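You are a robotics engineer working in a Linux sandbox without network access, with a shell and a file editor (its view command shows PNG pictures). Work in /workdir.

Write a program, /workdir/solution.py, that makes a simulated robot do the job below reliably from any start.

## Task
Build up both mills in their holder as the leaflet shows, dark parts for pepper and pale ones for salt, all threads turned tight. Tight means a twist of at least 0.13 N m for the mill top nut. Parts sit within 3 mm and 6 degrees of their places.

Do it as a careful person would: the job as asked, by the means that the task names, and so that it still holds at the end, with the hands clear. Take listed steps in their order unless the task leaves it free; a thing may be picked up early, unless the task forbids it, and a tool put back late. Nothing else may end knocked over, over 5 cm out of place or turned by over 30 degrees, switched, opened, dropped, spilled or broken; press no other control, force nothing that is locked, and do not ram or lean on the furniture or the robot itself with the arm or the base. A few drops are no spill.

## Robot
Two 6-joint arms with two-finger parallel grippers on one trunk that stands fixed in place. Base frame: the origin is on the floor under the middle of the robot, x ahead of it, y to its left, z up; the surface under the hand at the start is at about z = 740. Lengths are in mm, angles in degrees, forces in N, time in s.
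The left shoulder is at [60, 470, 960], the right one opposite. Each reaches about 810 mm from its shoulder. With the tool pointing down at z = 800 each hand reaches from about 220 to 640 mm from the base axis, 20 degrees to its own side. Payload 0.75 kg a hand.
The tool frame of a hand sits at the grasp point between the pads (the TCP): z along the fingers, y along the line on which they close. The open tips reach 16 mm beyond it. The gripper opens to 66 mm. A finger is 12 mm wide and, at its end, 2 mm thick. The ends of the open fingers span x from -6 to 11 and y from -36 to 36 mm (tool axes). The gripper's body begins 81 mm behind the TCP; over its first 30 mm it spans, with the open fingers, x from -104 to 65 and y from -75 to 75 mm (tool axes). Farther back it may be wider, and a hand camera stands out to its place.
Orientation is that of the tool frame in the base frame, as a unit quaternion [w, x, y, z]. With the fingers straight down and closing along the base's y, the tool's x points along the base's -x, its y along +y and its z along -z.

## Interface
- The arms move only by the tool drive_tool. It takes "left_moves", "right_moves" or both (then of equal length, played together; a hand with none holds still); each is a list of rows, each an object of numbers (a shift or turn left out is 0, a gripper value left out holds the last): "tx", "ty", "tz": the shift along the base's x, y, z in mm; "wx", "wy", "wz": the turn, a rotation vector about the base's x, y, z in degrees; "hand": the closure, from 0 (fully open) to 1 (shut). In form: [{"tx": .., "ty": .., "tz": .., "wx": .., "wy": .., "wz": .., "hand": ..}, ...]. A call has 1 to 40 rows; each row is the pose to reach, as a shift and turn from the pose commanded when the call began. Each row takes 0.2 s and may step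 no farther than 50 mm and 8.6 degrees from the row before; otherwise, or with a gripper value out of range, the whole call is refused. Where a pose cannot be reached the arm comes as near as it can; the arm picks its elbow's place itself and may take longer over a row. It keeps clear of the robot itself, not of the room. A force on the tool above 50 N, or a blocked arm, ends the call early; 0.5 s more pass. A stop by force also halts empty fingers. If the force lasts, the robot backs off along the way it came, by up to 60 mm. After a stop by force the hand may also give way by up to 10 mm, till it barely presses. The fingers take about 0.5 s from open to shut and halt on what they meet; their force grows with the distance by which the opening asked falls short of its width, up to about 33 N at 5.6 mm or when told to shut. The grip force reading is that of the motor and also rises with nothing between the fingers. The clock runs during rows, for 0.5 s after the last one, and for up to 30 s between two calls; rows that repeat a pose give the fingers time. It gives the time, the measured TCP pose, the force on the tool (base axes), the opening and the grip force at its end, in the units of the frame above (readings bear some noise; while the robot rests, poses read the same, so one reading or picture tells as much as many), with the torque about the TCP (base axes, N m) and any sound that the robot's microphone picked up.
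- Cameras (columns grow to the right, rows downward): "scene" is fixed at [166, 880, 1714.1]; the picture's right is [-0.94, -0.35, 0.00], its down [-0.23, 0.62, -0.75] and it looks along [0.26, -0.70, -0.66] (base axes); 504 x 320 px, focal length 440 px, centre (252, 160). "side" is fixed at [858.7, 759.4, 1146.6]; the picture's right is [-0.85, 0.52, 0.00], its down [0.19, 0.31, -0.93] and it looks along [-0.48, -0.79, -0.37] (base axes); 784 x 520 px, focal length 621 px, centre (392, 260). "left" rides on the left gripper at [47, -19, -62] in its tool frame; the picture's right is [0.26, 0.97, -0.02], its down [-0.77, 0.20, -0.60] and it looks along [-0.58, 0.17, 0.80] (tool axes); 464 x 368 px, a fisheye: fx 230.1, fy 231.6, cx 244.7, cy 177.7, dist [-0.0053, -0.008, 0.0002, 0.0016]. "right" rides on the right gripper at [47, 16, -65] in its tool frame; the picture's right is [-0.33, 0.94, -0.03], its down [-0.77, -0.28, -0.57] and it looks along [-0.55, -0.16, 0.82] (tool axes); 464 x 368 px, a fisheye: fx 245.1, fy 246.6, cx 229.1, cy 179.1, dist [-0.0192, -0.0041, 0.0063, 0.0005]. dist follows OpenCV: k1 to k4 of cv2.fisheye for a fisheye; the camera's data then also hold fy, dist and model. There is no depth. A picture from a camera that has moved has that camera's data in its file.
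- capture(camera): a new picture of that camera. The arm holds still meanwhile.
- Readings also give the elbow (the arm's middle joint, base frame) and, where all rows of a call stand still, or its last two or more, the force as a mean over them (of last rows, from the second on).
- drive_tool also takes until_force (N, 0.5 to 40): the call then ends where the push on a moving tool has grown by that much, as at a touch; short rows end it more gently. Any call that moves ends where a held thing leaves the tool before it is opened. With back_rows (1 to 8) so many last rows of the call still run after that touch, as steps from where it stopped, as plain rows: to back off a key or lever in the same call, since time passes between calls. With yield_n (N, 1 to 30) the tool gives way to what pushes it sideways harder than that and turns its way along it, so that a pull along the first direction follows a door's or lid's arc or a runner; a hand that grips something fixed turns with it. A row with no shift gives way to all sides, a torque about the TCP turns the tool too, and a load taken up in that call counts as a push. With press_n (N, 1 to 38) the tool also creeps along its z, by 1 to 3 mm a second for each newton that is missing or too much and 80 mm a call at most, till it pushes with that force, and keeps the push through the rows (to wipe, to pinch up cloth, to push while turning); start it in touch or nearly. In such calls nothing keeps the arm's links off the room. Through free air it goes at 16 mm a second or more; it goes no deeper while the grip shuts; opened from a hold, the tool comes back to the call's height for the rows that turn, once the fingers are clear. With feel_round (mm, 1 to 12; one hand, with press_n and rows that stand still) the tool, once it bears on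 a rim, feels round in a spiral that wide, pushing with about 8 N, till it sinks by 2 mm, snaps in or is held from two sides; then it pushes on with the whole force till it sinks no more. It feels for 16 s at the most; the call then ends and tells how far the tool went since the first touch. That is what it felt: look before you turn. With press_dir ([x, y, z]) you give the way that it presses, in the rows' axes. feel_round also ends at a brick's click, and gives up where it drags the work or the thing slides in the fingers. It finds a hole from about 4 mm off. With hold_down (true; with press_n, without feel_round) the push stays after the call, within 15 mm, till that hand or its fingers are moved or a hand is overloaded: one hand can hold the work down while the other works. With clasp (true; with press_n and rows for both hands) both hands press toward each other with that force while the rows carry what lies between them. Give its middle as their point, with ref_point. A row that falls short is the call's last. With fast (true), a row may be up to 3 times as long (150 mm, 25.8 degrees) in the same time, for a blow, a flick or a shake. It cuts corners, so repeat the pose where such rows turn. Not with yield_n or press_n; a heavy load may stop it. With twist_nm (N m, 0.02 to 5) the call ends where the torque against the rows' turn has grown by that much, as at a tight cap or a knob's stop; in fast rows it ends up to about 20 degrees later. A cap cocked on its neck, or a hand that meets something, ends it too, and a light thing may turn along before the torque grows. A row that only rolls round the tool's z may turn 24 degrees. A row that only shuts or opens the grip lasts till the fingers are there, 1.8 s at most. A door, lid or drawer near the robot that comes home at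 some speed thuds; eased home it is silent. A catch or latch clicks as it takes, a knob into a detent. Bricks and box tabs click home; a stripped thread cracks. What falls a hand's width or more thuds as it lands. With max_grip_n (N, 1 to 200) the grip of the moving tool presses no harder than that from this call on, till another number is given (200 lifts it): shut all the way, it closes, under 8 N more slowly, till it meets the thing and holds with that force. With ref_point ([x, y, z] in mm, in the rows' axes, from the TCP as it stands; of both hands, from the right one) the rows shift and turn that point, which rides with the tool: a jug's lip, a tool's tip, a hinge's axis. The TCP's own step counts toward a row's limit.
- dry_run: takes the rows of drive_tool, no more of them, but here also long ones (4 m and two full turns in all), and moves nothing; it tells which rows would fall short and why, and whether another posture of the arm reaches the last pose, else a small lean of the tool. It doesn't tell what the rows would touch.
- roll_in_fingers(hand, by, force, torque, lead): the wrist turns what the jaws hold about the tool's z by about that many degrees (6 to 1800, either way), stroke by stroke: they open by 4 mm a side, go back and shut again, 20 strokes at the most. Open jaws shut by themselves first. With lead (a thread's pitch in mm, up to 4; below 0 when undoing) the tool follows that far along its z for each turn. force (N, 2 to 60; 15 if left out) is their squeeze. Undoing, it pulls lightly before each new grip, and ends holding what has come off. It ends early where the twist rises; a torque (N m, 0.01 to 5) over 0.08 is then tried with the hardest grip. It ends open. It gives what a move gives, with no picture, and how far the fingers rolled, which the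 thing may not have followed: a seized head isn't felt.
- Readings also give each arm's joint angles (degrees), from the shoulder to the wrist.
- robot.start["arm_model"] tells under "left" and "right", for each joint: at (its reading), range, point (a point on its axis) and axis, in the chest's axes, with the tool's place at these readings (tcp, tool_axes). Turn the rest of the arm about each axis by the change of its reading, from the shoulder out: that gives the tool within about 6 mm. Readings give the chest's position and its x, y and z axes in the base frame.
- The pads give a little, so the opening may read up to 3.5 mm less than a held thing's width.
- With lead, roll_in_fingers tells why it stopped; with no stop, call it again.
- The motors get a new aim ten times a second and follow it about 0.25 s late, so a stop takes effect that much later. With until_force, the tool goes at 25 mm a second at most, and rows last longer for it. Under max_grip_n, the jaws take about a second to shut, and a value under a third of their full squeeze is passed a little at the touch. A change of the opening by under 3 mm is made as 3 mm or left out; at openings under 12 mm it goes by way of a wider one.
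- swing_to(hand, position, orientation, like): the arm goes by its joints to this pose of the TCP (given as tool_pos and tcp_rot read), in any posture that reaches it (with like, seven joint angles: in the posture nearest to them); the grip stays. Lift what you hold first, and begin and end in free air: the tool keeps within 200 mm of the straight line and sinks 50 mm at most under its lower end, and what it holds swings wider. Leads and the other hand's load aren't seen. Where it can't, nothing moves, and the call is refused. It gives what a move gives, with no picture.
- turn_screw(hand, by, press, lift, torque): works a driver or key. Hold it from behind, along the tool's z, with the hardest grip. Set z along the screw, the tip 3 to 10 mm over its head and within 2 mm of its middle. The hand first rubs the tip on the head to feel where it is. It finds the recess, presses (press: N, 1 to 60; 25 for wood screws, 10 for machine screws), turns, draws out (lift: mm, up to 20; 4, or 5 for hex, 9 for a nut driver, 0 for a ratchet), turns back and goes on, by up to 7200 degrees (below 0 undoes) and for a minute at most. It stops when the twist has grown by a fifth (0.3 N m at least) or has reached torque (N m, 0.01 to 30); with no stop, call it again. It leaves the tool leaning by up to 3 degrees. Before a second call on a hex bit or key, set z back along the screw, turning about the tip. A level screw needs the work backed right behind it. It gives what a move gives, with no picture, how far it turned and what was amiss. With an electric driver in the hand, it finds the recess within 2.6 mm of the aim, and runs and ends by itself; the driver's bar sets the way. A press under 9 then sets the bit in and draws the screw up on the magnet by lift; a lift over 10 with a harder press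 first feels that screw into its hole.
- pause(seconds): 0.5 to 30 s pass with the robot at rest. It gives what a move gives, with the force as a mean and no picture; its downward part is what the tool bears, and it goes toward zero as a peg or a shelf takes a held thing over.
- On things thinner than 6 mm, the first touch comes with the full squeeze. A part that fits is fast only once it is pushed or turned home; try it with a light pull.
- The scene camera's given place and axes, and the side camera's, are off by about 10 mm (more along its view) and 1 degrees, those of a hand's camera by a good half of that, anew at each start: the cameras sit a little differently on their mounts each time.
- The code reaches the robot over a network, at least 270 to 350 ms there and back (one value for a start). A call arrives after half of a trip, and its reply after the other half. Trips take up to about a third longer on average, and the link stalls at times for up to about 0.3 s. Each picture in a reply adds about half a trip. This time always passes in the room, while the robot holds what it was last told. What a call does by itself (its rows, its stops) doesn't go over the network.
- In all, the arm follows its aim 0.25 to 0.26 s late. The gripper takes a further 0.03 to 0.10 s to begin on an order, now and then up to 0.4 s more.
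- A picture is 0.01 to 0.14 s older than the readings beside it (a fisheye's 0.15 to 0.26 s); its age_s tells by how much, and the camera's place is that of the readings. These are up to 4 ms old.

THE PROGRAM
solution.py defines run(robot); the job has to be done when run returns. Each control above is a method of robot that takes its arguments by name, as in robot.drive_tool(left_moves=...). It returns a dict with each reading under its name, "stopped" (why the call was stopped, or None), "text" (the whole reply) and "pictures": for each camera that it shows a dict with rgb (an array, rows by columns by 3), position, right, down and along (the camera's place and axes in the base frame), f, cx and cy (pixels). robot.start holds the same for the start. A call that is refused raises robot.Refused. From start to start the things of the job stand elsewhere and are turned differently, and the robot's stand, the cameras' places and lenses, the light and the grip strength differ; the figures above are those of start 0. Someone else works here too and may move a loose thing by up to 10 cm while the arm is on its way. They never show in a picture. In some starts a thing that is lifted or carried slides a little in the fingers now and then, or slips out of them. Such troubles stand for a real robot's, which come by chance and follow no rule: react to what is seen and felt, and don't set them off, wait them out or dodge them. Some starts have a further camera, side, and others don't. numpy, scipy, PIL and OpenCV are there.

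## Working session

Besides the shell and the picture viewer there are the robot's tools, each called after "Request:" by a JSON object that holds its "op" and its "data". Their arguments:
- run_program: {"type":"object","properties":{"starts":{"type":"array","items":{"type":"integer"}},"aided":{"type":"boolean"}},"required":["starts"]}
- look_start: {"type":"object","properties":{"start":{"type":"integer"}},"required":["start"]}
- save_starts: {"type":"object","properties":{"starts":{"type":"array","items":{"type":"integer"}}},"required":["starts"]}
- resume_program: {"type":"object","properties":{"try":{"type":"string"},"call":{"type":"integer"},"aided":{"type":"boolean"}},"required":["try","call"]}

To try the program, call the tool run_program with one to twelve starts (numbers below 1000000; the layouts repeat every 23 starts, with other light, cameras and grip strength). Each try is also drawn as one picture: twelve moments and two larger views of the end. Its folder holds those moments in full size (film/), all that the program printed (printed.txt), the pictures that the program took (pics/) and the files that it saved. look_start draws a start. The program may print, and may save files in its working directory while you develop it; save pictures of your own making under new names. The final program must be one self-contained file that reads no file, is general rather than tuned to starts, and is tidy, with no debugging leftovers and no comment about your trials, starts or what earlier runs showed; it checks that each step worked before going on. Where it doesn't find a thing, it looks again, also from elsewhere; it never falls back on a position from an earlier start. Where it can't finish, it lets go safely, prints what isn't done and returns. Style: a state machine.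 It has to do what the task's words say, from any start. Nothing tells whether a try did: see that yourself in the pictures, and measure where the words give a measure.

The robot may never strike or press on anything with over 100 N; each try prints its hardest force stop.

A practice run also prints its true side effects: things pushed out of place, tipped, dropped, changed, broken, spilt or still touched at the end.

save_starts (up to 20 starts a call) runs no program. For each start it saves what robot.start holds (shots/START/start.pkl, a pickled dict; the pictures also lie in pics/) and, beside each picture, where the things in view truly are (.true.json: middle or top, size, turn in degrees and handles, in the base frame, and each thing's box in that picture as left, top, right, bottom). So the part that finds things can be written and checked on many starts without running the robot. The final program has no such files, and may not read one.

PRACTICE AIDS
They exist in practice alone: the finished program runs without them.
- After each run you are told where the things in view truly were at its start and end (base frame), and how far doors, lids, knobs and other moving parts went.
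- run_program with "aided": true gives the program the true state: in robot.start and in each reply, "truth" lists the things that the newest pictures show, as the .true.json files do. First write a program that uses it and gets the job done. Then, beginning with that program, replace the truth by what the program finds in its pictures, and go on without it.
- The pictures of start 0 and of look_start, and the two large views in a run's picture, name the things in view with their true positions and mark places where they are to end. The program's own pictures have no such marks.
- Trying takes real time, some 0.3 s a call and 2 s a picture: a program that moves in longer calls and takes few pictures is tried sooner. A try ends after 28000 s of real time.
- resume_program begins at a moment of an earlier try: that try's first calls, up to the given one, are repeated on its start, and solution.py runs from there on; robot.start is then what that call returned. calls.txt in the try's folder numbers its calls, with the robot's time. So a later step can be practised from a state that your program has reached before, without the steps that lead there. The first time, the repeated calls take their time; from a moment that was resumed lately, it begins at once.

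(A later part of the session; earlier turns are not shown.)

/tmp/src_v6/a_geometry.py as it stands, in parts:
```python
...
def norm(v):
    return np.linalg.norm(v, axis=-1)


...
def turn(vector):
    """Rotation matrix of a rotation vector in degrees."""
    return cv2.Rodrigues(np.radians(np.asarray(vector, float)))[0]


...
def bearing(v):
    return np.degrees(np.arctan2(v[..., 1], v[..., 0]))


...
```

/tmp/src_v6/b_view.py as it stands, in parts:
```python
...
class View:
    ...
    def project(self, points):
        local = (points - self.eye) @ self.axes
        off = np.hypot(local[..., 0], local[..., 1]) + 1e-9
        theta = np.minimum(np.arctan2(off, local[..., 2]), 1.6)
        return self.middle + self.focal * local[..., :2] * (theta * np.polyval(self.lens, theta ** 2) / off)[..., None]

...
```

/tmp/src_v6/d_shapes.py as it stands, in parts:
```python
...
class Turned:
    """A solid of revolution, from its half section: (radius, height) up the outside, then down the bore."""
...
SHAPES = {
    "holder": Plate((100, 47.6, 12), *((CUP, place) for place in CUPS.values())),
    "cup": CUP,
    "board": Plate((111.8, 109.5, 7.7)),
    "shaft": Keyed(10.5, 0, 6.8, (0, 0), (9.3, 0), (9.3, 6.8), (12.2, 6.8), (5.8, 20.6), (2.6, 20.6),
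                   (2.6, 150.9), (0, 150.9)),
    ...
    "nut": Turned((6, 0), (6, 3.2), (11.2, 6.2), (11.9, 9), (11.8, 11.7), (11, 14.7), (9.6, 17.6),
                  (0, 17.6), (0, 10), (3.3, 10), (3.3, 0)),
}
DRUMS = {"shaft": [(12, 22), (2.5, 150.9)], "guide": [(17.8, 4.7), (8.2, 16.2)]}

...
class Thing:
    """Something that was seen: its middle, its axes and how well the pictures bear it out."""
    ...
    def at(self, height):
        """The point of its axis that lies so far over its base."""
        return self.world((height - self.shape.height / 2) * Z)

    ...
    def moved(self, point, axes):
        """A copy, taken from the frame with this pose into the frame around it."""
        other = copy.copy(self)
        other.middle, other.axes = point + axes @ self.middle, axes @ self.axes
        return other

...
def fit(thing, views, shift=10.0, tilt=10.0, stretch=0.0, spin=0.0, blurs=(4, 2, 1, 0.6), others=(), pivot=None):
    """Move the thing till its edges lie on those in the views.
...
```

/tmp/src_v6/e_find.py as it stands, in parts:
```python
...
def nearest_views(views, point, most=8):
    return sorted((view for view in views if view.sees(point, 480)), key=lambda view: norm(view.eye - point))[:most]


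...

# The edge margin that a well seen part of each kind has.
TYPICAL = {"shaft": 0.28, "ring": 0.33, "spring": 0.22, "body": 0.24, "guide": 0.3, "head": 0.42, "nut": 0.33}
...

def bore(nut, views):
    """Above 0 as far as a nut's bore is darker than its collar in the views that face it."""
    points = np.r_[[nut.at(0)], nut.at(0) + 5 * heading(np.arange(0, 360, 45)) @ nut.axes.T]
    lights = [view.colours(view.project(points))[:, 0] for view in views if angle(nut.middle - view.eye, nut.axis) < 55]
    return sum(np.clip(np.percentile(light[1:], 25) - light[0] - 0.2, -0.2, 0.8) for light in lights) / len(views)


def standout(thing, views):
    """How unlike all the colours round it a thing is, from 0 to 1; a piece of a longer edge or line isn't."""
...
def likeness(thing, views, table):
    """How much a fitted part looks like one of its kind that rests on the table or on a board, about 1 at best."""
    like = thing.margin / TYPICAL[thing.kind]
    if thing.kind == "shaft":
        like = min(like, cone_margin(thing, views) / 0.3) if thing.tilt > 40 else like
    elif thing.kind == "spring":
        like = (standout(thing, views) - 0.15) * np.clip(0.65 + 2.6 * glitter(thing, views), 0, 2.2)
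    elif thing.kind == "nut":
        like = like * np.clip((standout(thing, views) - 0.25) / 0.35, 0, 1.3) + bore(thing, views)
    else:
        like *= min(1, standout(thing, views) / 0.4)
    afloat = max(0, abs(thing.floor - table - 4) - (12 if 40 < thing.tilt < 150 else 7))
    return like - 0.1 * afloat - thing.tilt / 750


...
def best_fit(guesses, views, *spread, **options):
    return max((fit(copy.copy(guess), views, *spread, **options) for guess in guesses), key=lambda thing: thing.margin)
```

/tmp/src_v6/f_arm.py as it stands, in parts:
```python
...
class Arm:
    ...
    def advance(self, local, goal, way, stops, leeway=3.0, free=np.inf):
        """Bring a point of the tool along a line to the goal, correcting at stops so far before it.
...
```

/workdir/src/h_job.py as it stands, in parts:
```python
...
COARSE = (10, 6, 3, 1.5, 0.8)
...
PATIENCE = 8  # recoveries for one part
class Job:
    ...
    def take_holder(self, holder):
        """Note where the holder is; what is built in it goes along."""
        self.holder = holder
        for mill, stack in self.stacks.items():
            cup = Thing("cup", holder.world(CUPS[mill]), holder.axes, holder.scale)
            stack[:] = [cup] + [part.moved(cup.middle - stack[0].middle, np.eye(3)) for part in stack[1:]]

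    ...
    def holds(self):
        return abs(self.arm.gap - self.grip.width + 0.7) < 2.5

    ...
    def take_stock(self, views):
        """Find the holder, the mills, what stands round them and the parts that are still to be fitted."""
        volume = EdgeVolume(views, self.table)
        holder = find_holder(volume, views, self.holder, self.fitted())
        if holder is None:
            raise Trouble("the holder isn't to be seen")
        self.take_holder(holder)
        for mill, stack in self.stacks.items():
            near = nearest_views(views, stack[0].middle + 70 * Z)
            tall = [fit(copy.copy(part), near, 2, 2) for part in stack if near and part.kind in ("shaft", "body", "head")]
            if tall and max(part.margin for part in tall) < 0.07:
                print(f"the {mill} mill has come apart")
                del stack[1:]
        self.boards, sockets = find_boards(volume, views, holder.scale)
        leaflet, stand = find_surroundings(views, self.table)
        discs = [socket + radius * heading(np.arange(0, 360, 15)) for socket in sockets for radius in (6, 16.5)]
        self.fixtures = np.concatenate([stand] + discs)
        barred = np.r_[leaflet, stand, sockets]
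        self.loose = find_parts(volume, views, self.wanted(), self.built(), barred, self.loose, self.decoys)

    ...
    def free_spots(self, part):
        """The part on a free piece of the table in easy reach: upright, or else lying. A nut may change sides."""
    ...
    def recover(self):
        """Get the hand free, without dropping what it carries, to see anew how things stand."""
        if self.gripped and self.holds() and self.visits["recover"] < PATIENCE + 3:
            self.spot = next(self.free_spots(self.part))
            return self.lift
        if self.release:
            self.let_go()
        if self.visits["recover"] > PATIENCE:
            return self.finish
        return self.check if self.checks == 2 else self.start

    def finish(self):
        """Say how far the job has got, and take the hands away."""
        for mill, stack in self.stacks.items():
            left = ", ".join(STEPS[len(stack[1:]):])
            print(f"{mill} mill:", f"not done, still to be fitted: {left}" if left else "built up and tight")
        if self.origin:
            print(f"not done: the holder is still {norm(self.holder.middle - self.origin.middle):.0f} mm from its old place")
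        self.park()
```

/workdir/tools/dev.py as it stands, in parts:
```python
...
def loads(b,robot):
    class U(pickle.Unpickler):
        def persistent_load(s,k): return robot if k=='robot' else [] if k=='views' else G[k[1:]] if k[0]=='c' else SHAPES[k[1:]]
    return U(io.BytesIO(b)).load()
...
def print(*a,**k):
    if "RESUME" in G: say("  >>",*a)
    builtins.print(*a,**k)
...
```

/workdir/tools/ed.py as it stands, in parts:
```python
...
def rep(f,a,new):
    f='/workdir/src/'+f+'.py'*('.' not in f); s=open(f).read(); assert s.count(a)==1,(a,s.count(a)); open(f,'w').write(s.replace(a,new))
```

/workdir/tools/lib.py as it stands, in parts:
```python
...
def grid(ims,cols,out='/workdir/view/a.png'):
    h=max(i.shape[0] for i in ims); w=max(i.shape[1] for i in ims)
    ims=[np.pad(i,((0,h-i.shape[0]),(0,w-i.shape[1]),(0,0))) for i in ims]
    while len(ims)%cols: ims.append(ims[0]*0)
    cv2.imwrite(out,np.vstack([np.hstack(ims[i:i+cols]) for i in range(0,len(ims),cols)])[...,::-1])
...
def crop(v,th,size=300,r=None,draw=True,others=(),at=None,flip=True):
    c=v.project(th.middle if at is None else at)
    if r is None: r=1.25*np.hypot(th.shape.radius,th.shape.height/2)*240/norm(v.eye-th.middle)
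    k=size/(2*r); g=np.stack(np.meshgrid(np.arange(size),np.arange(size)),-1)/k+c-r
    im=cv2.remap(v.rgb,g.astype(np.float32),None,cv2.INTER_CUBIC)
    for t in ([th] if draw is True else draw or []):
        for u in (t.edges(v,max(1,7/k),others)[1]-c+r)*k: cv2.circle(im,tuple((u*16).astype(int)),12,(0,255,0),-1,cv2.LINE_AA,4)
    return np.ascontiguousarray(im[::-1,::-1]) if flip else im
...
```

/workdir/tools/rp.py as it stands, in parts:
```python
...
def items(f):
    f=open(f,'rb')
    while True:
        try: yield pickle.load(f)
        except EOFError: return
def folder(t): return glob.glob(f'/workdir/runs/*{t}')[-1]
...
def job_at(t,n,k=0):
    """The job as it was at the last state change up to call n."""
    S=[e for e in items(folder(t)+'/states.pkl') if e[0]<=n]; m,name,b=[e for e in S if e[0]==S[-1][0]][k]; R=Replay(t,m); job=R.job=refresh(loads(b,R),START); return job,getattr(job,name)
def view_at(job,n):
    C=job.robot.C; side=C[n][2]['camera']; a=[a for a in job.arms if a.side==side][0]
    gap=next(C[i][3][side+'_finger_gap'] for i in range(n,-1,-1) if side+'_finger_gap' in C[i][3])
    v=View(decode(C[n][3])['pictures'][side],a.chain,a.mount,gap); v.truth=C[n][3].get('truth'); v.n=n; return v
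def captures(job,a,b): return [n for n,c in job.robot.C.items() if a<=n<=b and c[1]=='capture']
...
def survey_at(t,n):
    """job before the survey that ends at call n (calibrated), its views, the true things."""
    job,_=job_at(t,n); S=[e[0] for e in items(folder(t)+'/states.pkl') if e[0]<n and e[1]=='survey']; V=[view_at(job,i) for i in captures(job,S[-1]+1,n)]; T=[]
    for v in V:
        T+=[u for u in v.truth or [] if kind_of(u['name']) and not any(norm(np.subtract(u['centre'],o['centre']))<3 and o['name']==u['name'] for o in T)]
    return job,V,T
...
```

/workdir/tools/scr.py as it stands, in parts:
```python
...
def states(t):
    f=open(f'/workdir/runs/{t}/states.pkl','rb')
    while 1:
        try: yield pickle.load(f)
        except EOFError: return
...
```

```bash
cd /workdir; tools/py <<'E'
np.set_printoptions(precision=2,suppress=True)
for t,n in (('040_start10',303),('036_start17',1483),('039_start18',1054),('040_start8',1224),('038_start10',702)):
    S=list(items(folder(t)+'/states.pkl')); a=[e for e in S if e[1]=='survey' and e[0]<n][-1]
    job,V,T=survey_at(t,n); old=loads(a[2],None); h=job.holder; job.stacks=old.stacks; job.take_holder(h)
    for mill,stack in job.stacks.items():
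        near=nearest_views(V,stack[0].middle+70*Z)
        def m(views): return max(best_fit([p.moved(up*Z,np.eye(3)) for up in(0,-4,4)],views,2,2,others=[o for o in stack if o is not p]).margin for p in stack if p.kind in('shaft','body','head'))
        def m0(views): return max(fit(copy.copy(p),views,2,2,others=[o for o in stack if o is not p]).margin for p in stack if p.kind in('shaft','body','head'))
        sides=[[v for v in near if v.chain is a.chain] for a in job.arms]
        print(t,n,mill,'all %.2f %.2f'%(m(near),m0(near)),*['%d: %.2f %.2f'%(len(s),m(s),m0(s)) for s in sides if s])
E
cat src/b_view.py | sed -n 1,60p
```

```text
040_start10 303 pepper all 0.09 0.09 4: 0.12 0.12 2: 0.15 0.15
040_start10 303 salt all 0.19 0.19 4: 0.23 0.20 3: 0.22 0.22
036_start17 1483 pepper all 0.05 0.05 8: 0.05 0.05
036_start17 1483 salt all 0.28 0.28 8: 0.28 0.28
039_start18 1054 pepper all 0.22 0.22 5: 0.33 0.33 3: 0.38 0.37
039_start18 1054 salt all 0.03 0.01 2: 0.03 0.03 5: 0.05 0.01
040_start8 1224 pepper all 0.34 0.34 2: 0.33 0.30 5: 0.42 0.42
040_start8 1224 salt all 0.22 0.18 2: 0.32 0.32 1: 0.37 0.32
038_start10 702 pepper all 0.21 0.21 4: 0.25 0.25 2: 0.25 0.25
038_start10 702 salt all 0.15 0.15 4: 0.24 0.20 4: 0.29 0.27


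# ---------------------------------------------------------------- pictures

# Corners of a finger in the tool frame: x, inner and outer y (from the pad), z.
FINGER = np.array([(-1, 0, 5, 15.5), (7, 0, 5, 15.5), (24, 8, 18, -42), (-21, 5, 24, -50),
                   (29, 8, 26, -48), (31, 6, 19, -58), (23, 3, 21, -80), (-14, 5, 20, -80)])


class View:
    """A fisheye picture, with its camera's pose."""

    def __init__(self, picture, chain, mount, gap):
        self.rgb = np.asarray(picture["rgb"], np.uint8)
        self.focal = np.array([picture["f"], picture["fy"]])
        self.middle = np.array([picture["cx"], picture["cy"]]) - 0.5
        self.lens = np.r_[np.asarray(picture["dist"])[::-1], 1]
        self.chain, self.mount, self.gap = chain, mount, gap
        axes = camera_axes(picture) @ mount[1].T
        self.q = chain.inverse(picture["position"] - axes @ mount[0], axes)
        self.place()
        self.clear = self.clear_pixels()
        self.wood = np.zeros(3)
        self.wood = self.wood_colour()
        self.tones = cv2.GaussianBlur(np.sqrt(self.rgb + np.float32(20)) * 20, (0, 0), 0.6)
        dx, dy = (cv2.Scharr(self.tones, -1, i, 1 - i, scale=1 / 32) for i in (1, 0))
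        self.tensor = np.stack([(dx * dx).mean(2), (dx * dy).mean(2), (dy * dy).mean(2)], -1)

    def place(self):
        """Take up the arm's present calibration."""
        self.tool, self.tool_axes = self.chain.pose(self.q)
        self.eye = self.tool + self.tool_axes @ (self.mount[0] + self.chain.errors[12:])
        self.axes = self.tool_axes @ turn(self.chain.errors[9:12]) @ self.mount[1]

    def from_tool(self):
        """The same view, placed in the tool frame."""
        view = copy.copy(self)
        view.eye, view.axes = (self.eye - self.tool) @ self.tool_axes, self.tool_axes.T @ self.axes
        return view

    def past(self, held):
        """The same view, without the pixels of a part (in the tool frame) that the hand holds."""
        view = copy.copy(self)
        outline = cv2.convexHull(self.from_tool().project(held.world(held.shape.skin * 1.1)).astype(np.int32))
        view.clear = cv2.fillPoly(self.clear.copy(), [outline], 0)
        return view

    def project(self, points):
        local = (points - self.eye) @ self.axes
        off = np.hypot(local[..., 0], local[..., 1]) + 1e-9
        theta = np.minimum(np.arctan2(off, local[..., 2]), 1.6)
        return self.middle + self.focal * local[..., :2] * (theta * np.polyval(self.lens, theta ** 2) / off)[..., None]

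    def clear_pixels(self):
        """Mask of the pixels that the lens covers and the fingers don't."""
        mask = np.zeros(self.rgb.shape[:2], np.uint8)
        cv2.circle(mask, tuple(self.middle.round().astype(int)), int(self.focal[0] * 1.01), 1, -1)
        for side, piece in itertools.product((-1, 1), (FINGER[:4], FINGER[2:])):
            corners = np.array([(x, side * (self.gap / 2 + y), z) for x, *faces, z in piece for y in faces])
            local = (self.tool + corners @ self.tool_axes.T - self.eye) @ self.axes
```

```bash
cd /workdir/tools; python3 - <<'E'
from ed import *
rep('h_job.py','''            near = nearest_views(views, stack[0].middle + 70 * Z)
            tall = [fit(copy.copy(part), near, 2, 2) for part in stack if near and part.kind in ("shaft", "body", "head")]
            if tall and max(part.margin for part in tall) < 0.07:
''','''            if not still_stands(stack, views):
''')
rep('e_find.py','''# The edge margin that a well''','''def still_stands(stack, views):
    """Whether the views of either hand show one of a mill's tall parts, if it has any."""
    margins = []
    for chain in {view.chain for view in views}:
        near = nearest_views([view for view in views if view.chain is chain], stack[0].middle + 70 * Z)
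        margins += [fit(copy.copy(part), near, 2, 2, others=[other for other in stack if other is not part]).margin
                    for part in stack if near and part.kind in ("shaft", "body", "head")]
    return max(margins, default=1) > 0.075


# The edge margin that a well''')
E
./lg 040_start8 930 1310 'adv|feel|bear|twists' | cut -c1-170 | head -90
```

```text
933 tighten 12
971 regrip 12
975 regrip nut [273.1 35.5 915.1] mv [0.2 -0.1 -0.9] tilt 0.0 m 0.40 tf [-2.1 0.5 -1.1] tilt 0
980 tighten 12
1018 regrip 12
1022 regrip nut [273.3 35.6 914.3] mv [0.1 0.1 -0.8] tilt 0.0 m 0.38 tf [-2.3 0.4 -1.3] tilt 0
1027 tighten 12
 >> salt nut: tight, the wrist read 0.27 N m
1065 check 12
1070 mill head [274.2 39.1 890.1] mv [-1.4 4. 1.4] tilt 0.4 m 0.30 tf [-1.2 -1.1 -5.1] tilt 0
1070 check nut [273.3 39.2 915.7] mv [-1. 0.1 -0.8] tilt 1.0 m 0.27 tf [-1.3 -1.2 -3.7] tilt 0
1070 holder holder [293. -17.1 744.] mv [45.2 -3.3 -0.6] tilt 0.0 m 0.26 tf [-3. 5.1 15.] tilt 0 dyaw 1
1070 choose 13
1070 fetch 13
1075 holder holder [290.5 -12.6 744.3] mv [-2.5 4.6 0.3] tilt 0.0 m 0.31 tf [-0.5 0.6 14.7] tilt 0 dyaw 1
1103 holder holder [304.9 -11.8 744.3] mv [-46.7 1.6 0.] tilt 0.0 m 0.39 tf [-1.9 1.8 14.7] tilt 0 dyaw -0
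1103 choose 13
1103 rearrange 13
1103 pick 13 right pepper nut None [540. -439.7 755.8] pitch 48 h 10 aside
1108 pick nut [539.6 -439.1 756.5] mv [-0.4 0.6 0.7] tilt 80.7 m 0.25 tf [3.4 6.1 0.5] tilt 83
 likeness 0.89 tilt 81
 likeness 0.86 tilt 81
1114 lift 13
1116 held nut [4.3 0.4 12.7] mv [0.7 0.4 0.8] tilt 81.7 m 0.14 tf [2.7 7.6 0.2] tilt 84
1116 put_aside 13 gap 22.8
1119 held nut [4.3 0.5 12.5] mv [0.7 0.5 0.6] tilt 0.4 m 0.11 tf [1.2 1.3 3.9] tilt 165
1126 choose 13
1126 pick 13 right pepper nut None [439.3 -475.4 752.3] pitch 0 h 10 
1132 pick nut [438. -477.8 753.1] mv [-1.3 -2.5 0.8] tilt 1.8 m 0.24 tf [3. 4.8 0.9] tilt 180
 likeness 0.95 tilt 2
 likeness 1.43 tilt 178
1132 choose 13
1132 rearrange 13
1132 pick 13 right pepper nut None [438.2 -477.3 754.9] pitch -132 h 10 aside
1138 pick nut [439.2 -477.5 753.] mv [0.9 -0.1 -1.8] tilt 176.7 m 0.17 tf [1.8 4.5 1.] tilt 180
 likeness 0.44 tilt 177
 likeness 0.64 tilt 83
1144 lift 13
1146 held nut [2.8 0.2 11.3] mv [0.5 0.2 0.7] tilt 177.1 m 0.19 tf [2. 4.2 1.2] tilt 179
1146 put_aside 13 gap 22.8
1149 held nut [2.7 0.5 10.8] mv [0.4 0.5 0.2] tilt 89.5 m 0.21 tf [1.5 3.9 2.2] tilt 93
1156 start 13
 >> start: no clear way for the hand
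1158 recover 13
1158 start 13
1162 survey 13
1224 take_stock shaft [328.2 -59.5 835.] mv [0.2 -0.2 0.3] tilt 0.2 m 0.16 tf [-1.2 2.5 1.] tilt 0 dyaw 2
1224 take_stock body [328. -59.8 815.3] mv [0.2 0.8 -0.9] tilt 0.5 m 0.14 tf [-1. 2.8 1.7] tilt 0
1224 take_stock head [328.2 -60.3 884.9] mv [0.7 -0.6 0.6] tilt 0.3 m 0.33 tf [-1.2 3.3 0.1] tilt 0
1224 take_stock shaft [272.8 29.7 834.8] mv [-0. -1.6 -0.] tilt 2.4 m 0.06 tf [-1.8 3.3 1.2] tilt 0 dyaw -4
1224 take_stock body [272.2 31. 818.6] mv [-0.4 -0.8 2.2] tilt 1.5 m 0.06 tf [-1.2 2. -1.6] tilt 0
1224 take_stock head [276.1 30.6 886.6] mv [2.9 -0.6 2.] tilt 2.6 m 0.06 tf [-4.1 2.4 -1.6] tilt 0
 >> the salt mill has come apart
1224 choose 6
 loose spring(449,-466):1.05 shafts(665,-222):0.28 holder 0.27
1224 pick 6 right salt shaft salt [665.1 -222. 822.8] pitch 30 h 58 
1229 pick shaft [664.4 -223.6 822.4] mv [-0.7 -1.5 -0.4] tilt 3.8 m 0.13 tf [-337.4 166.6 13.6] tilt 0 dyaw 2
 likeness 0.47 tilt 4
 >> pick: the shaft isn't in the fingers
1235 recover 6
1237 start 6
1243 survey 6
1305 take_stock shaft [328.2 -59.7 835.2] mv [0.2 -0.1 -0.] tilt 0.3 m 0.12 tf [-1.2 2.7 0.8] tilt 0 dyaw 2
1305 take_stock body [327.6 -59.8 814.7] mv [-0.2 1. -2.] tilt 0.8 m 0.15 tf [-0.6 2.8 2.3] tilt 0
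1305 take_stock head [328.2 -60.7 885.] mv [0.7 -0.7 0.2] tilt 1.1 m 0.37 tf [-1.2 3.7 -0.] tilt 0
1305 choose 6
 loose spring(448,-466):1.32 bodys(678,-101)L76:0.36 holder 0.21
 >> choose: a shaft isn't to be seen
1305 recover 6
1305 start 6
1309 survey 6
1371 take_stock shaft [328.2 -59.8 834.8] mv [0.1 -0.3 -0.2] tilt 0.3 m 0.16 tf [-1.2 2.8 1.2] tilt 0 dyaw 2
1371 take_stock body [327.7 -59.6 813.9] mv [-0.1 1.1 -2.4] tilt 0.3 m 0.17 tf [-0.7 2.6 3.1] tilt 0
1371 take_stock head [328.4 -60.7 885.] mv [0.9 -0.7 0.5] tilt 0.7 m 0.40 tf [-1.4 3.7 0.] tilt 0
```

```bash
cd /workdir; grep -n "^def " tools/lib.py; tools/py <<'E'
job,_=job_at('040_start8',1103,-1)
ims=[]
for n in captures(job,1104,1150):
    v=view_at(job,n)
    T=[u for u in v.truth or [] if 'nut' in u['name']]
    if not T: continue
    u=min(T,key=lambda u:norm(u['centre']-v.tool))
    c=v.project(np.array(u['centre'])).astype(int)
    im=cv2.getRectSubPix(v.rgb,(110,110),(float(c[0]),float(c[1])))
    im=cv2.resize(im,None,fx=3,fy=3,interpolation=cv2.INTER_CUBIC)[...,::-1].copy()
    cv2.putText(im,str(n),(5,20),0,.6,(0,0,255),2); ims.append(im)
while len(ims)%5: ims.append(ims[0]*0)
cv2.imwrite('/workdir/view/a.png',np.vstack([np.hstack(ims[i:i+5]) for i in range(0,len(ims),5)]))
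E
```

```text
5:def grid(ims,cols,out='/workdir/view/a.png'):
10:def label(i,t):
12:def load(s):
16:def have(): return sorted(int(os.path.basename(f)[:-4]) for f in glob.glob('/workdir/data/[0-9]*.pkl'))
17:def crop(v,th,size=300,r=None,draw=True,others=(),at=None,flip=True):
25:def kind_of(n): return next((k for k in('guide','shaft','spring','ring','body','head','nut','holder') if k in n),None)
26:def truths(s,V,z,T):
43:def rz_map(pairs,rs,zs,hexa=False,px=3):
58:def closeups():
```

View /workdir/view/a.png

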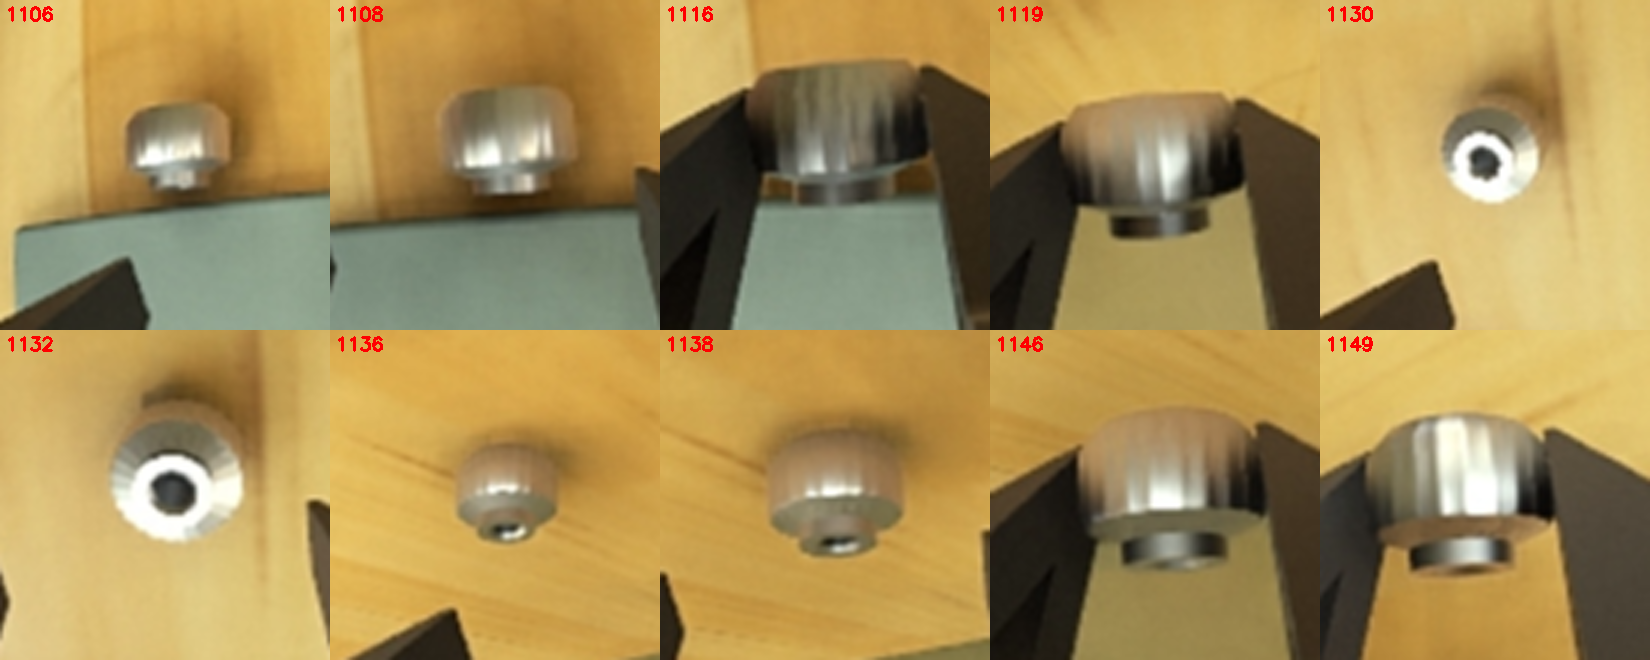

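```bash
cd /workdir; sed -n 5,25p tools/lib.py; tools/py <<'E'
np.set_printoptions(precision=2,suppress=True)
job,_=job_at('040_start8',1103,-1)
V=[view_at(job,n) for n in (1106,1108)]
part=best_fit([job.part],V,(3,3,2),4,blurs=COARSE)
ims=[]
c=[part]
for d in (0,2,4,-2):
    o=fit(Thing('nut',part.middle+d*part.axis,part.axes@turn(180*X),part.scale),V,3,8,blurs=COARSE); c.append(o)
for p in c:
    print(p.middle,p.axis,'m %.2f st %.2f bore %.2f like %.2f floor %.1f'%(p.margin,standout(p,V),bore(p,V),likeness(p,V,job.table),p.floor-job.table))
for v in V: ims+=[crop(v,p,300) for p in c]
grid(ims,5)
E
```

```text
def grid(ims,cols,out='/workdir/view/a.png'):
    h=max(i.shape[0] for i in ims); w=max(i.shape[1] for i in ims)
    ims=[np.pad(i,((0,h-i.shape[0]),(0,w-i.shape[1]),(0,0))) for i in ims]
    while len(ims)%cols: ims.append(ims[0]*0)
    cv2.imwrite(out,np.vstack([np.hstack(ims[i:i+cols]) for i in range(0,len(ims),cols)])[...,::-1])
def label(i,t):
    i=np.ascontiguousarray(i); cv2.putText(i,str(t),(3,12),0,.42,(0,0,0),3); cv2.putText(i,str(t),(3,12),0,.42,(255,255,0),1); return i
def load(s):
    log,mount,e,z,T=pickle.load(open(f'/workdir/data/{s}.pkl','rb'))
    ch={k:Chain(k) for k in('left','right')}; ch['left'].errors=e[:15]; ch['right'].errors=e[15:]
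    return [View(e['pic'],ch[e['side']],mount[e['side']],66) for e in log],z,T,ch
def have(): return sorted(int(os.path.basename(f)[:-4]) for f in glob.glob('/workdir/data/[0-9]*.pkl'))
def crop(v,th,size=300,r=None,draw=True,others=(),at=None,flip=True):
    c=v.project(th.middle if at is None else at)
    if r is None: r=1.25*np.hypot(th.shape.radius,th.shape.height/2)*240/norm(v.eye-th.middle)
    k=size/(2*r); g=np.stack(np.meshgrid(np.arange(size),np.arange(size)),-1)/k+c-r
    im=cv2.remap(v.rgb,g.astype(np.float32),None,cv2.INTER_CUBIC)
    for t in ([th] if draw is True else draw or []):
        for u in (t.edges(v,max(1,7/k),others)[1]-c+r)*k: cv2.circle(im,tuple((u*16).astype(int)),12,(0,255,0),-1,cv2.LINE_AA,4)
    return np.ascontiguousarray(im[::-1,::-1]) if flip else im
def kind_of(n): return next((k for k in('guide','shaft','spring','ring','body','head','nut','holder') if k in n),None)
[ 539.62 -439.08  756.49] [0.07 0.98 0.16] m 0.25 st 0.86 bore 0.00 like 0.88 floor 1.3
[ 540.42 -436.62  755.03] [-0.22 -0.96  0.15] m 0.24 st 0.87 bore 0.00 like 0.82 floor -0.2
[ 540.42 -436.61  755.04] [-0.22 -0.96  0.15] m 0.24 st 0.87 bore 0.00 like 0.82 floor -0.2
[ 540.42 -436.58  755.11] [-0.23 -0.96  0.14] m 0.24 st 0.87 bore 0.00 like 0.84 floor -0.2
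[ 540.52 -436.88  754.53] [-0.23 -0.96  0.15] m 0.28 st 0.87 bore 0.00 like 1.01 floor -0.7
```

View /workdir/view/a.png

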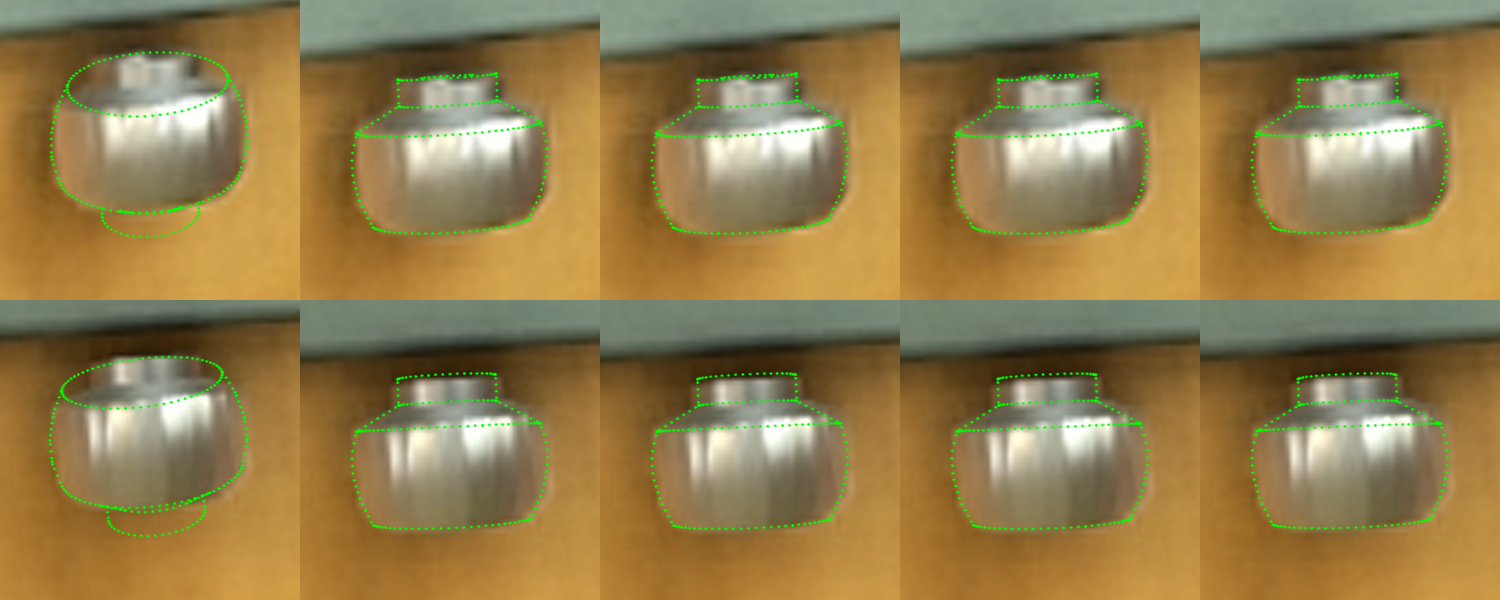

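```bash
cd /workdir; tools/py <<'E'
np.set_printoptions(precision=2,suppress=True)
SHAPES['collar']=Turned((6,0),(6,3.2),(3.3,3.2),(3.3,0))
def collar(nut,views):
    c=Thing('collar',nut.at(1.6),nut.axes@turn(180*X),nut.scale); c.buried=0.5
    return fit(c,views,0.5,0,blurs=(1.5,0.8),others=[nut]).margin
def rep(tag,part,V,job,T,blurs):
    c=[fit(Thing('nut',part.middle,part.axes@turn(a*X),part.scale),V,3,8,blurs=blurs) for a in (0,180)]
    u=min([u for u in T if 'nut' in u['name']],key=lambda u:norm(u['centre']-part.middle))
    print(tag,'true tilt',u.get('tilt'),u.get('yaw'),*['| az %4.0f tilt %3.0f like %.2f collar %.2f'%(bearing(p.axis),p.tilt,likeness(p,V,job.table),collar(p,V)) for p in c])
for t in sorted(glob.glob('/workdir/runs/0[34]*_start*')):
    t=t.split('/')[-1]
    if t<'035': continue
    try: S=list(items(folder(t)+'/states.pkl'))
    except Exception: continue
    for a,b in zip(S,S[1:]):
        if a[1]=='pick' and b[0]>a[0]+3:
            j=loads(a[2],None)
            if j.part.kind=='nut' and 30<j.part.tilt<150:
                job,_=job_at(t,a[0],-1); V=[view_at(job,n) for n in captures(job,a[0]+1,b[0])][:2]
                rep((t,a[0],'pick'),j.part,V,job,V[-1].truth,COARSE)
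        if a[1]=='survey' and b[0]>a[0]+50:
            j=loads(b[2],None)
            for p in j.loose:
                if p.kind=='nut' and 30<p.tilt<150:
                    job,V,T=survey_at(t,b[0]); rep((t,b[0],'survey'),p,nearest_views(V,p.middle),job,T,(3,2,1.4,1,.6))
E
```

```text
('035_start17', 66, 'survey') true tilt 0 91.0 | az  177 tilt 114 like -0.15 collar -0.08 | az  -14 tilt  65 like -0.09 collar 0.05
('036_start17', 1483, 'survey') true tilt 101 128.0 | az  177 tilt 118 like -0.16 collar -0.11 | az   -1 tilt  61 like -0.08 collar 0.06
('036_start17', 1549, 'survey') true tilt 101 128.0 | az   87 tilt  32 like -0.04 collar 0.22 | az  -77 tilt 133 like -0.28 collar 0.01
('038_start16', 1082, 'survey') true tilt 0 92.0 | az -126 tilt  35 like 0.52 collar 0.04 | az   65 tilt 133 like 0.03 collar 0.08
('038_start18', 66, 'survey') true tilt 14 54.0 | az -152 tilt  37 like 0.78 collar 0.13 | az   62 tilt 134 like 0.04 collar 0.06
('038_start18', 358, 'survey') true tilt 0 -140.0 | az  176 tilt 112 like -0.14 collar -0.07 | az   -8 tilt  65 like -0.09 collar 0.03
('038_start18', 1044, 'survey') true tilt 14 54.0 | az  -85 tilt  75 like -0.10 collar 0.51 | az   94 tilt 107 like -0.14 collar 0.01
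('038_start18', 1110, 'survey') true tilt 14 54.0 | az -100 tilt  30 like 0.52 collar 0.05 | az   88 tilt 133 like 0.12 collar 0.13
('038_start18', 1110, 'pick') true tilt 14 54.0 | az  -98 tilt  24 like 0.05 collar 0.00 | az   83 tilt 150 like -0.36 collar 0.10
('038_start18', 1186, 'survey') true tilt 14 54.0 | az -178 tilt 108 like -0.14 collar -0.09 | az    6 tilt  69 like -0.09 collar 0.04
('038_start8', 66, 'survey') true tilt 83 -17.0 | az  108 tilt  34 like 0.55 collar 0.05 | az  -73 tilt 137 like -0.02 collar 0.13
('038_start8', 532, 'survey') true tilt 0 27.0 | az  172 tilt 107 like -0.14 collar -0.03 | az  -16 tilt  63 like -0.08 collar -0.00
('038_start8', 736, 'survey') true tilt 0 27.0 | az  171 tilt 108 like -0.14 collar -0.03 | az  -17 tilt  64 like -0.08 collar -0.03
('038_start8', 1199, 'survey') true tilt 0 -165.0 | az -168 tilt  63 like -0.07 collar 0.02 | az   16 tilt 101 like -0.24 collar 0.16
('038_start8', 1265, 'survey') true tilt 83 -17.0 | az  102 tilt  37 like 0.60 collar 0.03 | az  -76 tilt 129 like 0.13 collar 0.11
('038_start8', 1265, 'pick') true tilt 83 -17.0 | az  101 tilt  30 like 0.63 collar 0.00 | az  -76 tilt 137 like 0.13 collar 0.05
('038_start8', 1270, 'pick') true tilt 83 -17.0 | az   84 tilt  84 like 0.74 collar -0.05 | az -102 tilt  80 like 0.90 collar 0.25
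('038_start8', 1365, 'survey') true tilt 180 -129.0 | az  173 tilt  98 like -0.13 collar -0.10 | az  -10 tilt  75 like -0.10 collar -0.01
('039_start8', 66, 'survey') true tilt 83 -17.0 | az  108 tilt  35 like 0.52 collar 0.06 | az  -64 tilt 133 like 0.01 collar 0.11
('039_start8', 528, 'survey') true tilt 83 -17.0 | az  108 tilt  38 like 0.44 collar 0.03 | az  -84 tilt 148 like -0.02 collar 0.10
('039_start8', 1156, 'pick') true tilt 83 -17.0 | az  -99 tilt  73 like 0.75 collar 0.03 | az   86 tilt  97 like 0.21 collar 0.07
('040_start8', 531, 'survey') true tilt 83 -17.0 | az   93 tilt  40 like 0.54 collar -0.03 | az  -81 tilt 136 like 0.04 collar 0.10
('040_start8', 838, 'pick') true tilt 83 -17.0 | az   75 tilt  31 like 0.81 collar 0.00 | az  -81 tilt 134 like 0.16 collar 0.05
('040_start8', 1103, 'pick') true tilt 83 -17.0 | az   86 tilt  81 like 0.88 collar -0.01 | az -104 tilt  82 like 0.85 collar 0.31
```

```bash
cd /workdir/tools; python3 - <<'E'
from ed import *
rep('d_shapes.py','''(0, 17.6), (0, 10), (3.3, 10), (3.3, 0)),
''','''(0, 17.6), (0, 10), (3.3, 10), (3.3, 0)),
    "collar": Turned((6, 0), (6, 3.2), (3.3, 3.2), (3.3, 0)),
''')
rep('e_find.py','''def bore(nut, views):''','''def collar_margin(nut, views):
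    """How well a nut's collar shows; the rest of a lying nut looks much the same either way round."""
    collar = Thing("collar", nut.at(1.6), nut.axes @ turn(180 * X), nut.scale)
    collar.buried = 0.5
    return fit(collar, views, 0.5, 0, blurs=(1.5, 0.8), others=[nut]).margin


def bore(nut, views):''')
rep('e_find.py','''        like = like * np.clip((standout(thing, views) - 0.25) / 0.35, 0, 1.3) + bore(thing, views)
''','''        like *= 1 + 1.5 * collar_margin(thing, views) if 60 < thing.tilt < 120 else 1
        like = like * np.clip((standout(thing, views) - 0.25) / 0.35, 0, 1.3) + bore(thing, views)
''')
rep('h_job.py','''        if self.gripped and self.holds() and self.visits["recover"] < PATIENCE + 3:
            self.spot = next(self.free_spots(self.part))
            return self.lift
        if self.release:
''','''        if self.gripped and self.holds():
            if self.visits["recover"] < PATIENCE + 3:
                self.spot = next(self.free_spots(self.part))
                return self.lift
            self.set_down()
        if self.release:
''')
rep('h_job.py','''    def finish(self):''','''    def set_down(self):
        """Lower the part straight down till it rests on something."""
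        part, self.gripped = self.grip.part.moved(*self.arm.pose), None
        height = part.floor - self.table
        self.arm.advance(self.grip.part.middle, part.middle - height * Z, -Z, np.arange(0, height, 6)[::-1])

    def finish(self):''')
E
cat ../src/a_geometry.py; sed -n 60,200p ../src/b_view.py; cat ../src/c_calibrate.py; cat ../src/*.py | awk 'length>120' | wc -l
```

```text
import collections
import copy
import itertools

import cv2
import numpy as np
from scipy.spatial.transform import Rotation

X, Y, Z = np.eye(3)
STEPS = ("shaft", "ring", "spring", "body", "guide", "head", "nut")
SHADED = ("shaft", "ring", "body", "head")
SQUAT = ("ring", "guide", "head")
SMALL = ("spring", "nut")
MILLS = ("pepper", "salt")
TABLE = 740.0  # nominal height; the true one is measured


# ---------------------------------------------------------------- geometry

def norm(v):
    return np.linalg.norm(v, axis=-1)


def unit(v):
    return v / (norm(v)[..., None] + 1e-12)


def turn(vector):
    """Rotation matrix of a rotation vector in degrees."""
    return cv2.Rodrigues(np.radians(np.asarray(vector, float)))[0]


def turn_vector(matrix):
    return np.degrees(Rotation.from_matrix(matrix).as_rotvec())


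def angle(a, b):
    return np.degrees(np.arccos(np.clip(unit(a) @ unit(b), -1, 1)))


def turn_onto(a, b):
    """The smallest rotation that takes direction a to direction b."""
    axis = np.cross(a, b)
    return turn(angle(a, b) * (unit(axis) if norm(axis) > 1e-8 else X))


def wrap(degrees, period=360):
    return (degrees + period / 2) % period - period / 2


def bearing(v):
    return np.degrees(np.arctan2(v[..., 1], v[..., 0]))


def heading(degrees):
    a = np.radians(degrees)
    return np.stack([np.cos(a), np.sin(a), 0 * a], -1)


def attitude(azimuth, pitch, roll=0):
    """Tool axes: fingers down, then pitched toward the azimuth, then rolled."""
    return turn(azimuth * Z) @ turn((180 - pitch) * Y) @ turn(roll * Z)


def sample(image, uv):
    """Bilinear lookup of an array of pixel positions, however it is shaped."""
    flat = np.ascontiguousarray(uv, np.float32).reshape(-1, 2)
    rows = np.pad(flat, ((0, 256 - len(flat) % 256), (0, 0))).reshape(-1, 256, 2)
    out = cv2.remap(image, rows, None, cv2.INTER_LINEAR)
    return out.reshape((-1,) + image.shape[2:])[:len(flat)].reshape(uv.shape[:-1] + image.shape[2:])


# -------------------------------------------------------------- kinematics

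class Chain:
    """One arm's six joints, with the errors of their readings and of the camera's mount."""
    UPPER, FORE, HAND, BEND = 305.85, 300.0, 200.0, 11.225
    LOW = np.array([-170, -100, 20, -168, 14, -168])
    HIGH = np.array([170, 68.5, 172, 168, 120, 168])
    STOPS = np.array([173, 69.5, 175, 171, 123, 171])  # no order goes beyond these

    def __init__(self, side):
        self.side = side
        self.sign = 1 if side == "right" else -1
        self.shoulder = np.array([60, -470 * self.sign, 960.0])
        self.errors = np.zeros(15)

    def forward(self, q):
        """The tool's pose as the robot reads it."""
        base = turn(self.sign * q[0] * Z)
        fore = base @ turn((q[1] + q[2]) * Y)
        axes = fore @ turn(self.sign * q[3] * Z) @ turn(q[4] * Y) @ turn(self.sign * q[5] * Z)
        upper = base @ turn((q[1] + self.BEND) * Y)
        return self.shoulder + self.UPPER * upper[:, 2] + self.FORE * fore[:, 2] + self.HAND * axes[:, 2], axes

    def inverse(self, point, axes):
        """Joint angles for a pose as the robot reads it; out of reach, the elbow is straight."""
        wrist = point - self.HAND * axes[:, 2] - self.shoulder
        elbow = np.arccos(min(1, (wrist @ wrist - self.UPPER ** 2 - self.FORE ** 2) / (2 * self.UPPER * self.FORE)))
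        lean = (np.arctan2(norm(wrist[:2]), wrist[2])
                - np.arctan2(self.FORE * np.sin(elbow), self.UPPER + self.FORE * np.cos(elbow)))
        q1, q2 = np.degrees(lean) - self.BEND, np.degrees(elbow) + self.BEND
        m = (turn(bearing(wrist) * Z) @ turn((q1 + q2) * Y)).T @ axes
        return np.array([self.sign * bearing(wrist), q1, q2, self.sign * bearing(m[:, 2]),
                         angle(m[2], Z), self.sign * bearing(m[2] * [-1, 1, 1])])

    def pose(self, q):
        """Where the tool truly is at these readings."""
        point, axes = self.forward(q + self.errors[:6])
        return point + self.errors[6:9], axes

    def solve(self, point, axes):
        """The readings at which the tool truly has this pose."""
        return self.inverse(point - self.errors[6:9], axes) - self.errors[:6]

    def slack(self, q):
        """Degrees left to the nearest joint limit or singular posture."""
        return min((q - self.LOW).min(), (self.HIGH - q).min())

    def passes(self, q, wrist):
        """Whether the arm can pass through this posture, with its wrist bent by so many degrees at least."""
        return (q > [-172, -102, 12, -172, wrist, -172]).all() and (q < self.STOPS + 0.5).all()

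    def within_reach(self, point, axes, reach=598):
        """Joint angles for a pose, drawn in toward the shoulder if the arm is too short for it."""
        wrist = point - self.HAND * axes[:, 2] - self.shoulder
        spare = np.sqrt(max(reach ** 2 - wrist[2] ** 2, 1e4)) - norm(wrist[:2])
        return self.solve(point + min(spare, 0) * heading(bearing(wrist)), axes)

    def between(self, start, end, step, degrees):
        """Joint angles from start (left out) to end, with the tool's steps kept this small."""
        poses = [self.forward(q) for q in np.linspace(start, end, 7)]
        need = max(max(norm(a[0] - b[0]) / step, norm(turn_vector(a[1] @ b[1].T)) / degrees)
                   for a, b in zip(poses, poses[1:]))
        count = int(max(6 * need, abs(end - start).max() / 12)) + 1
        return list(np.linspace(start, end, count + 1)[1:])
            local = (self.tool + corners @ self.tool_axes.T - self.eye) @ self.axes
            toward = turn_onto(Z, unit(unit(local).mean(0)))
            flat = local @ toward
            hull = cv2.convexHull((flat[:, :2] / np.maximum(flat[:, 2:], 0.1)).astype(np.float32), returnPoints=False)
            ring = local[hull[:, 0]]
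            outline = np.linspace(ring, np.roll(ring, -1, 0), 8, axis=1).reshape(-1, 3)
            cv2.fillPoly(mask, [self.project(self.eye + outline @ self.axes.T).round().astype(np.int32)], 0)
        return cv2.erode(mask, np.ones((7, 7)), borderValue=0)

    def colours(self, uv):
        """Lightness, warmth and greenness at these pixels, each against the table's wood."""
        r, g, b = np.moveaxis(np.log(sample(cv2.blur(self.rgb, (2, 2)), uv + 0.5) + np.float32(12)), -1, 0)
        return np.stack([(r + g + b) / 3, r - b, g - (r + b) / 2], -1) - self.wood

    def wood_colour(self):
        points = floor_grid(TABLE, 10)[2:52, 6:-8]
        points = points[self.sees(points)]
        if len(points) < 20:
            return np.array([5.2, 0.4, 0])
        seen = self.colours(self.project(points))
        seen = seen[seen[:, 0] >= np.percentile(seen[:, 0], 80) - 0.4]
        return np.median(seen[seen[:, 1] >= np.percentile(seen[:, 1], 90) - 0.15], 0)

    def sees(self, points, within=np.inf):
        return (sample(self.clear, self.project(points)) > 0) & (norm(points - self.eye) < within)

    def edge_strength(self, uv, normal):
        """Contrast across the normal, less the contrast along the edge."""
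        xx, xy, yy = np.moveaxis(sample(self.tensor, uv), -1, 0)
        nx, ny = normal[..., 0], normal[..., 1]
        across = np.maximum(xx * nx * nx + 2 * xy * nx * ny + yy * ny * ny, 0)
        return np.sqrt(across), np.sqrt(np.maximum(xx + yy - across, 0))


def camera_axes(picture):
    u, _, v = np.linalg.svd(np.array([picture["right"], picture["down"], picture["along"]], float).T)
    return u @ v


def read_pose(reply, side):
    w, x, y, z = reply[side + "_tcp_rot"]
    return np.array(reply[side + "_tool_pos"], float), Rotation.from_quat([x, y, z, w]).as_matrix()


def read_mount(reply, picture, side):
    point, axes = read_pose(reply, side)
    return (picture["position"] - point) @ axes, axes.T @ camera_axes(picture)


# -------------------------------------------------------- self-calibration

def floor_grid(height, pitch):
    """Points over the work area at one height, rows along x and columns along y."""
    x, y = np.arange(180, 860, pitch), np.arange(-660, 600, pitch)
    return np.stack(np.broadcast_arrays(x[:, None], y, height), -1)


def table_features(view, table):
    """Features of the picture laid flat on the table: places, rays in the camera's axes, descriptors."""
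    points = floor_grid(table, 1.25)
    uv = view.project(points)
    mask = sample(view.clear, uv) * (norm(points - view.eye) < 2 * (view.eye[2] - table)).astype(np.float32)
    grey = sample(np.log(view.rgb @ np.float32([0.2, 0.35, 0.45]) + 10), uv)
    grey -= cv2.GaussianBlur(grey * mask, (0, 0), 10) / (cv2.GaussianBlur(mask, (0, 0), 10) + 1e-4)
    grey = np.uint8(np.clip(128 + 33 * np.arcsinh(grey / 0.03) * mask, 0, 255))
    sift = cv2.SIFT_create(1200, contrastThreshold=0.02, edgeThreshold=8, enable_precise_upscale=True)
    found = sift.detect(grey, cv2.erode(np.uint8(mask), np.ones((9, 9))))
    found, descriptors = sift.compute(grey, [cv2.KeyPoint(*k.pt, k.size, 0, 0, k.octave)
                                             for k in {k.pt: k for k in found}.values() if k.size < 10])
    if len(found) < 2:
        return None
    places = points[0, 0] + 1.25 * np.array([(k.pt[1], k.pt[0], 0) for k in found])
    return places, unit(places - view.eye) @ view.axes, descriptors


def match_features(features):
    pairs, rays = [], []
    for (i, a), (j, b) in itertools.combinations([f for f in enumerate(features) if f[1]], 2):
        distance = (a[2] ** 2).sum(1)[:, None] + (b[2] ** 2).sum(1) - 2 * a[2] @ b[2].T
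        best, (first, second) = distance.argmin(1), np.partition(distance, 1, axis=1)[:, :2].T
        good = ((first < 0.5 * second) & (first < 5e4) & (distance.argmin(0)[best] == np.arange(len(best)))
                & (norm(a[0] - b[0][best]) < 130))
        if good.sum() >= 8:
            pairs += [(i, j)] * good.sum()
            rays.append(np.stack([a[1][good], b[1][best[good]]], 1))
    return np.array(pairs), np.concatenate(rays or [np.zeros((0, 2, 3))])


def calibrate(chains, views, table):
    """Find the joints' and cameras' errors and the table's height from points seen in several views.

    Returns the height and how many matches agree with the result.
    """
    pairs, rays = match_features([table_features(view, table) for view in views])
    if len(pairs) < 200:
        return table, 0
    spread = np.r_[np.tile([1, 1, 1, 2, 2, 3, 6, 6, 6, 0.5, 0.5, 0.5, 6, 6, 6], 2), 1e4]

    def misfit(x):
        """For each match, in pixels: how far its rays miss each other, and the table."""
        chains[0].errors, chains[1].errors = x[:15], x[15:30]
        for view in views:
            view.place()
        eyes = np.array([view.eye for view in views])[pairs]
        a, b = np.einsum("nkij,nkj->kni", np.array([view.axes for view in views])[pairs], rays)
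        base = eyes[:, 1] - eyes[:, 0]
        miss = (np.cross(a, b) * base).sum(1) / np.hypot(norm(np.cross(a, base)), norm(np.cross(b, base)))
        landed = eyes[:, 0] + a * ((x[30] - eyes[:, 0, 2]) / a[:, 2])[:, None]
        rise = (unit(landed - eyes[:, 1]) * unit(np.cross(np.cross(b, base), b))).sum(1)
        return 240 * np.stack([miss, 0.7 * rise])

    x = np.r_[chains[0].errors, chains[1].errors, table]
    for scale in (30, 12, 5, 2, 1, 0.6, 0.5):
        now = misfit(x)
        slope = np.stack([(misfit(x + step) - now) * 100 for step in np.eye(31) / 100], -1)
        flat, change = slope.reshape(-1, 31), np.zeros(31)
        for _ in range(8):
            weight = np.cumprod(1 / (1 + ((now + slope @ change) / (2 * scale)) ** 2) ** 2, 0).ravel() / scale ** 2 / 10
            change = -np.linalg.solve(flat.T * weight @ flat + np.diag(spread ** -2.0),
                                      flat.T @ (weight * now.ravel()) + x / spread ** 2)
        x = x + change
    return x[30], int((abs(misfit(x)) < 1).all(0).sum())
31
```

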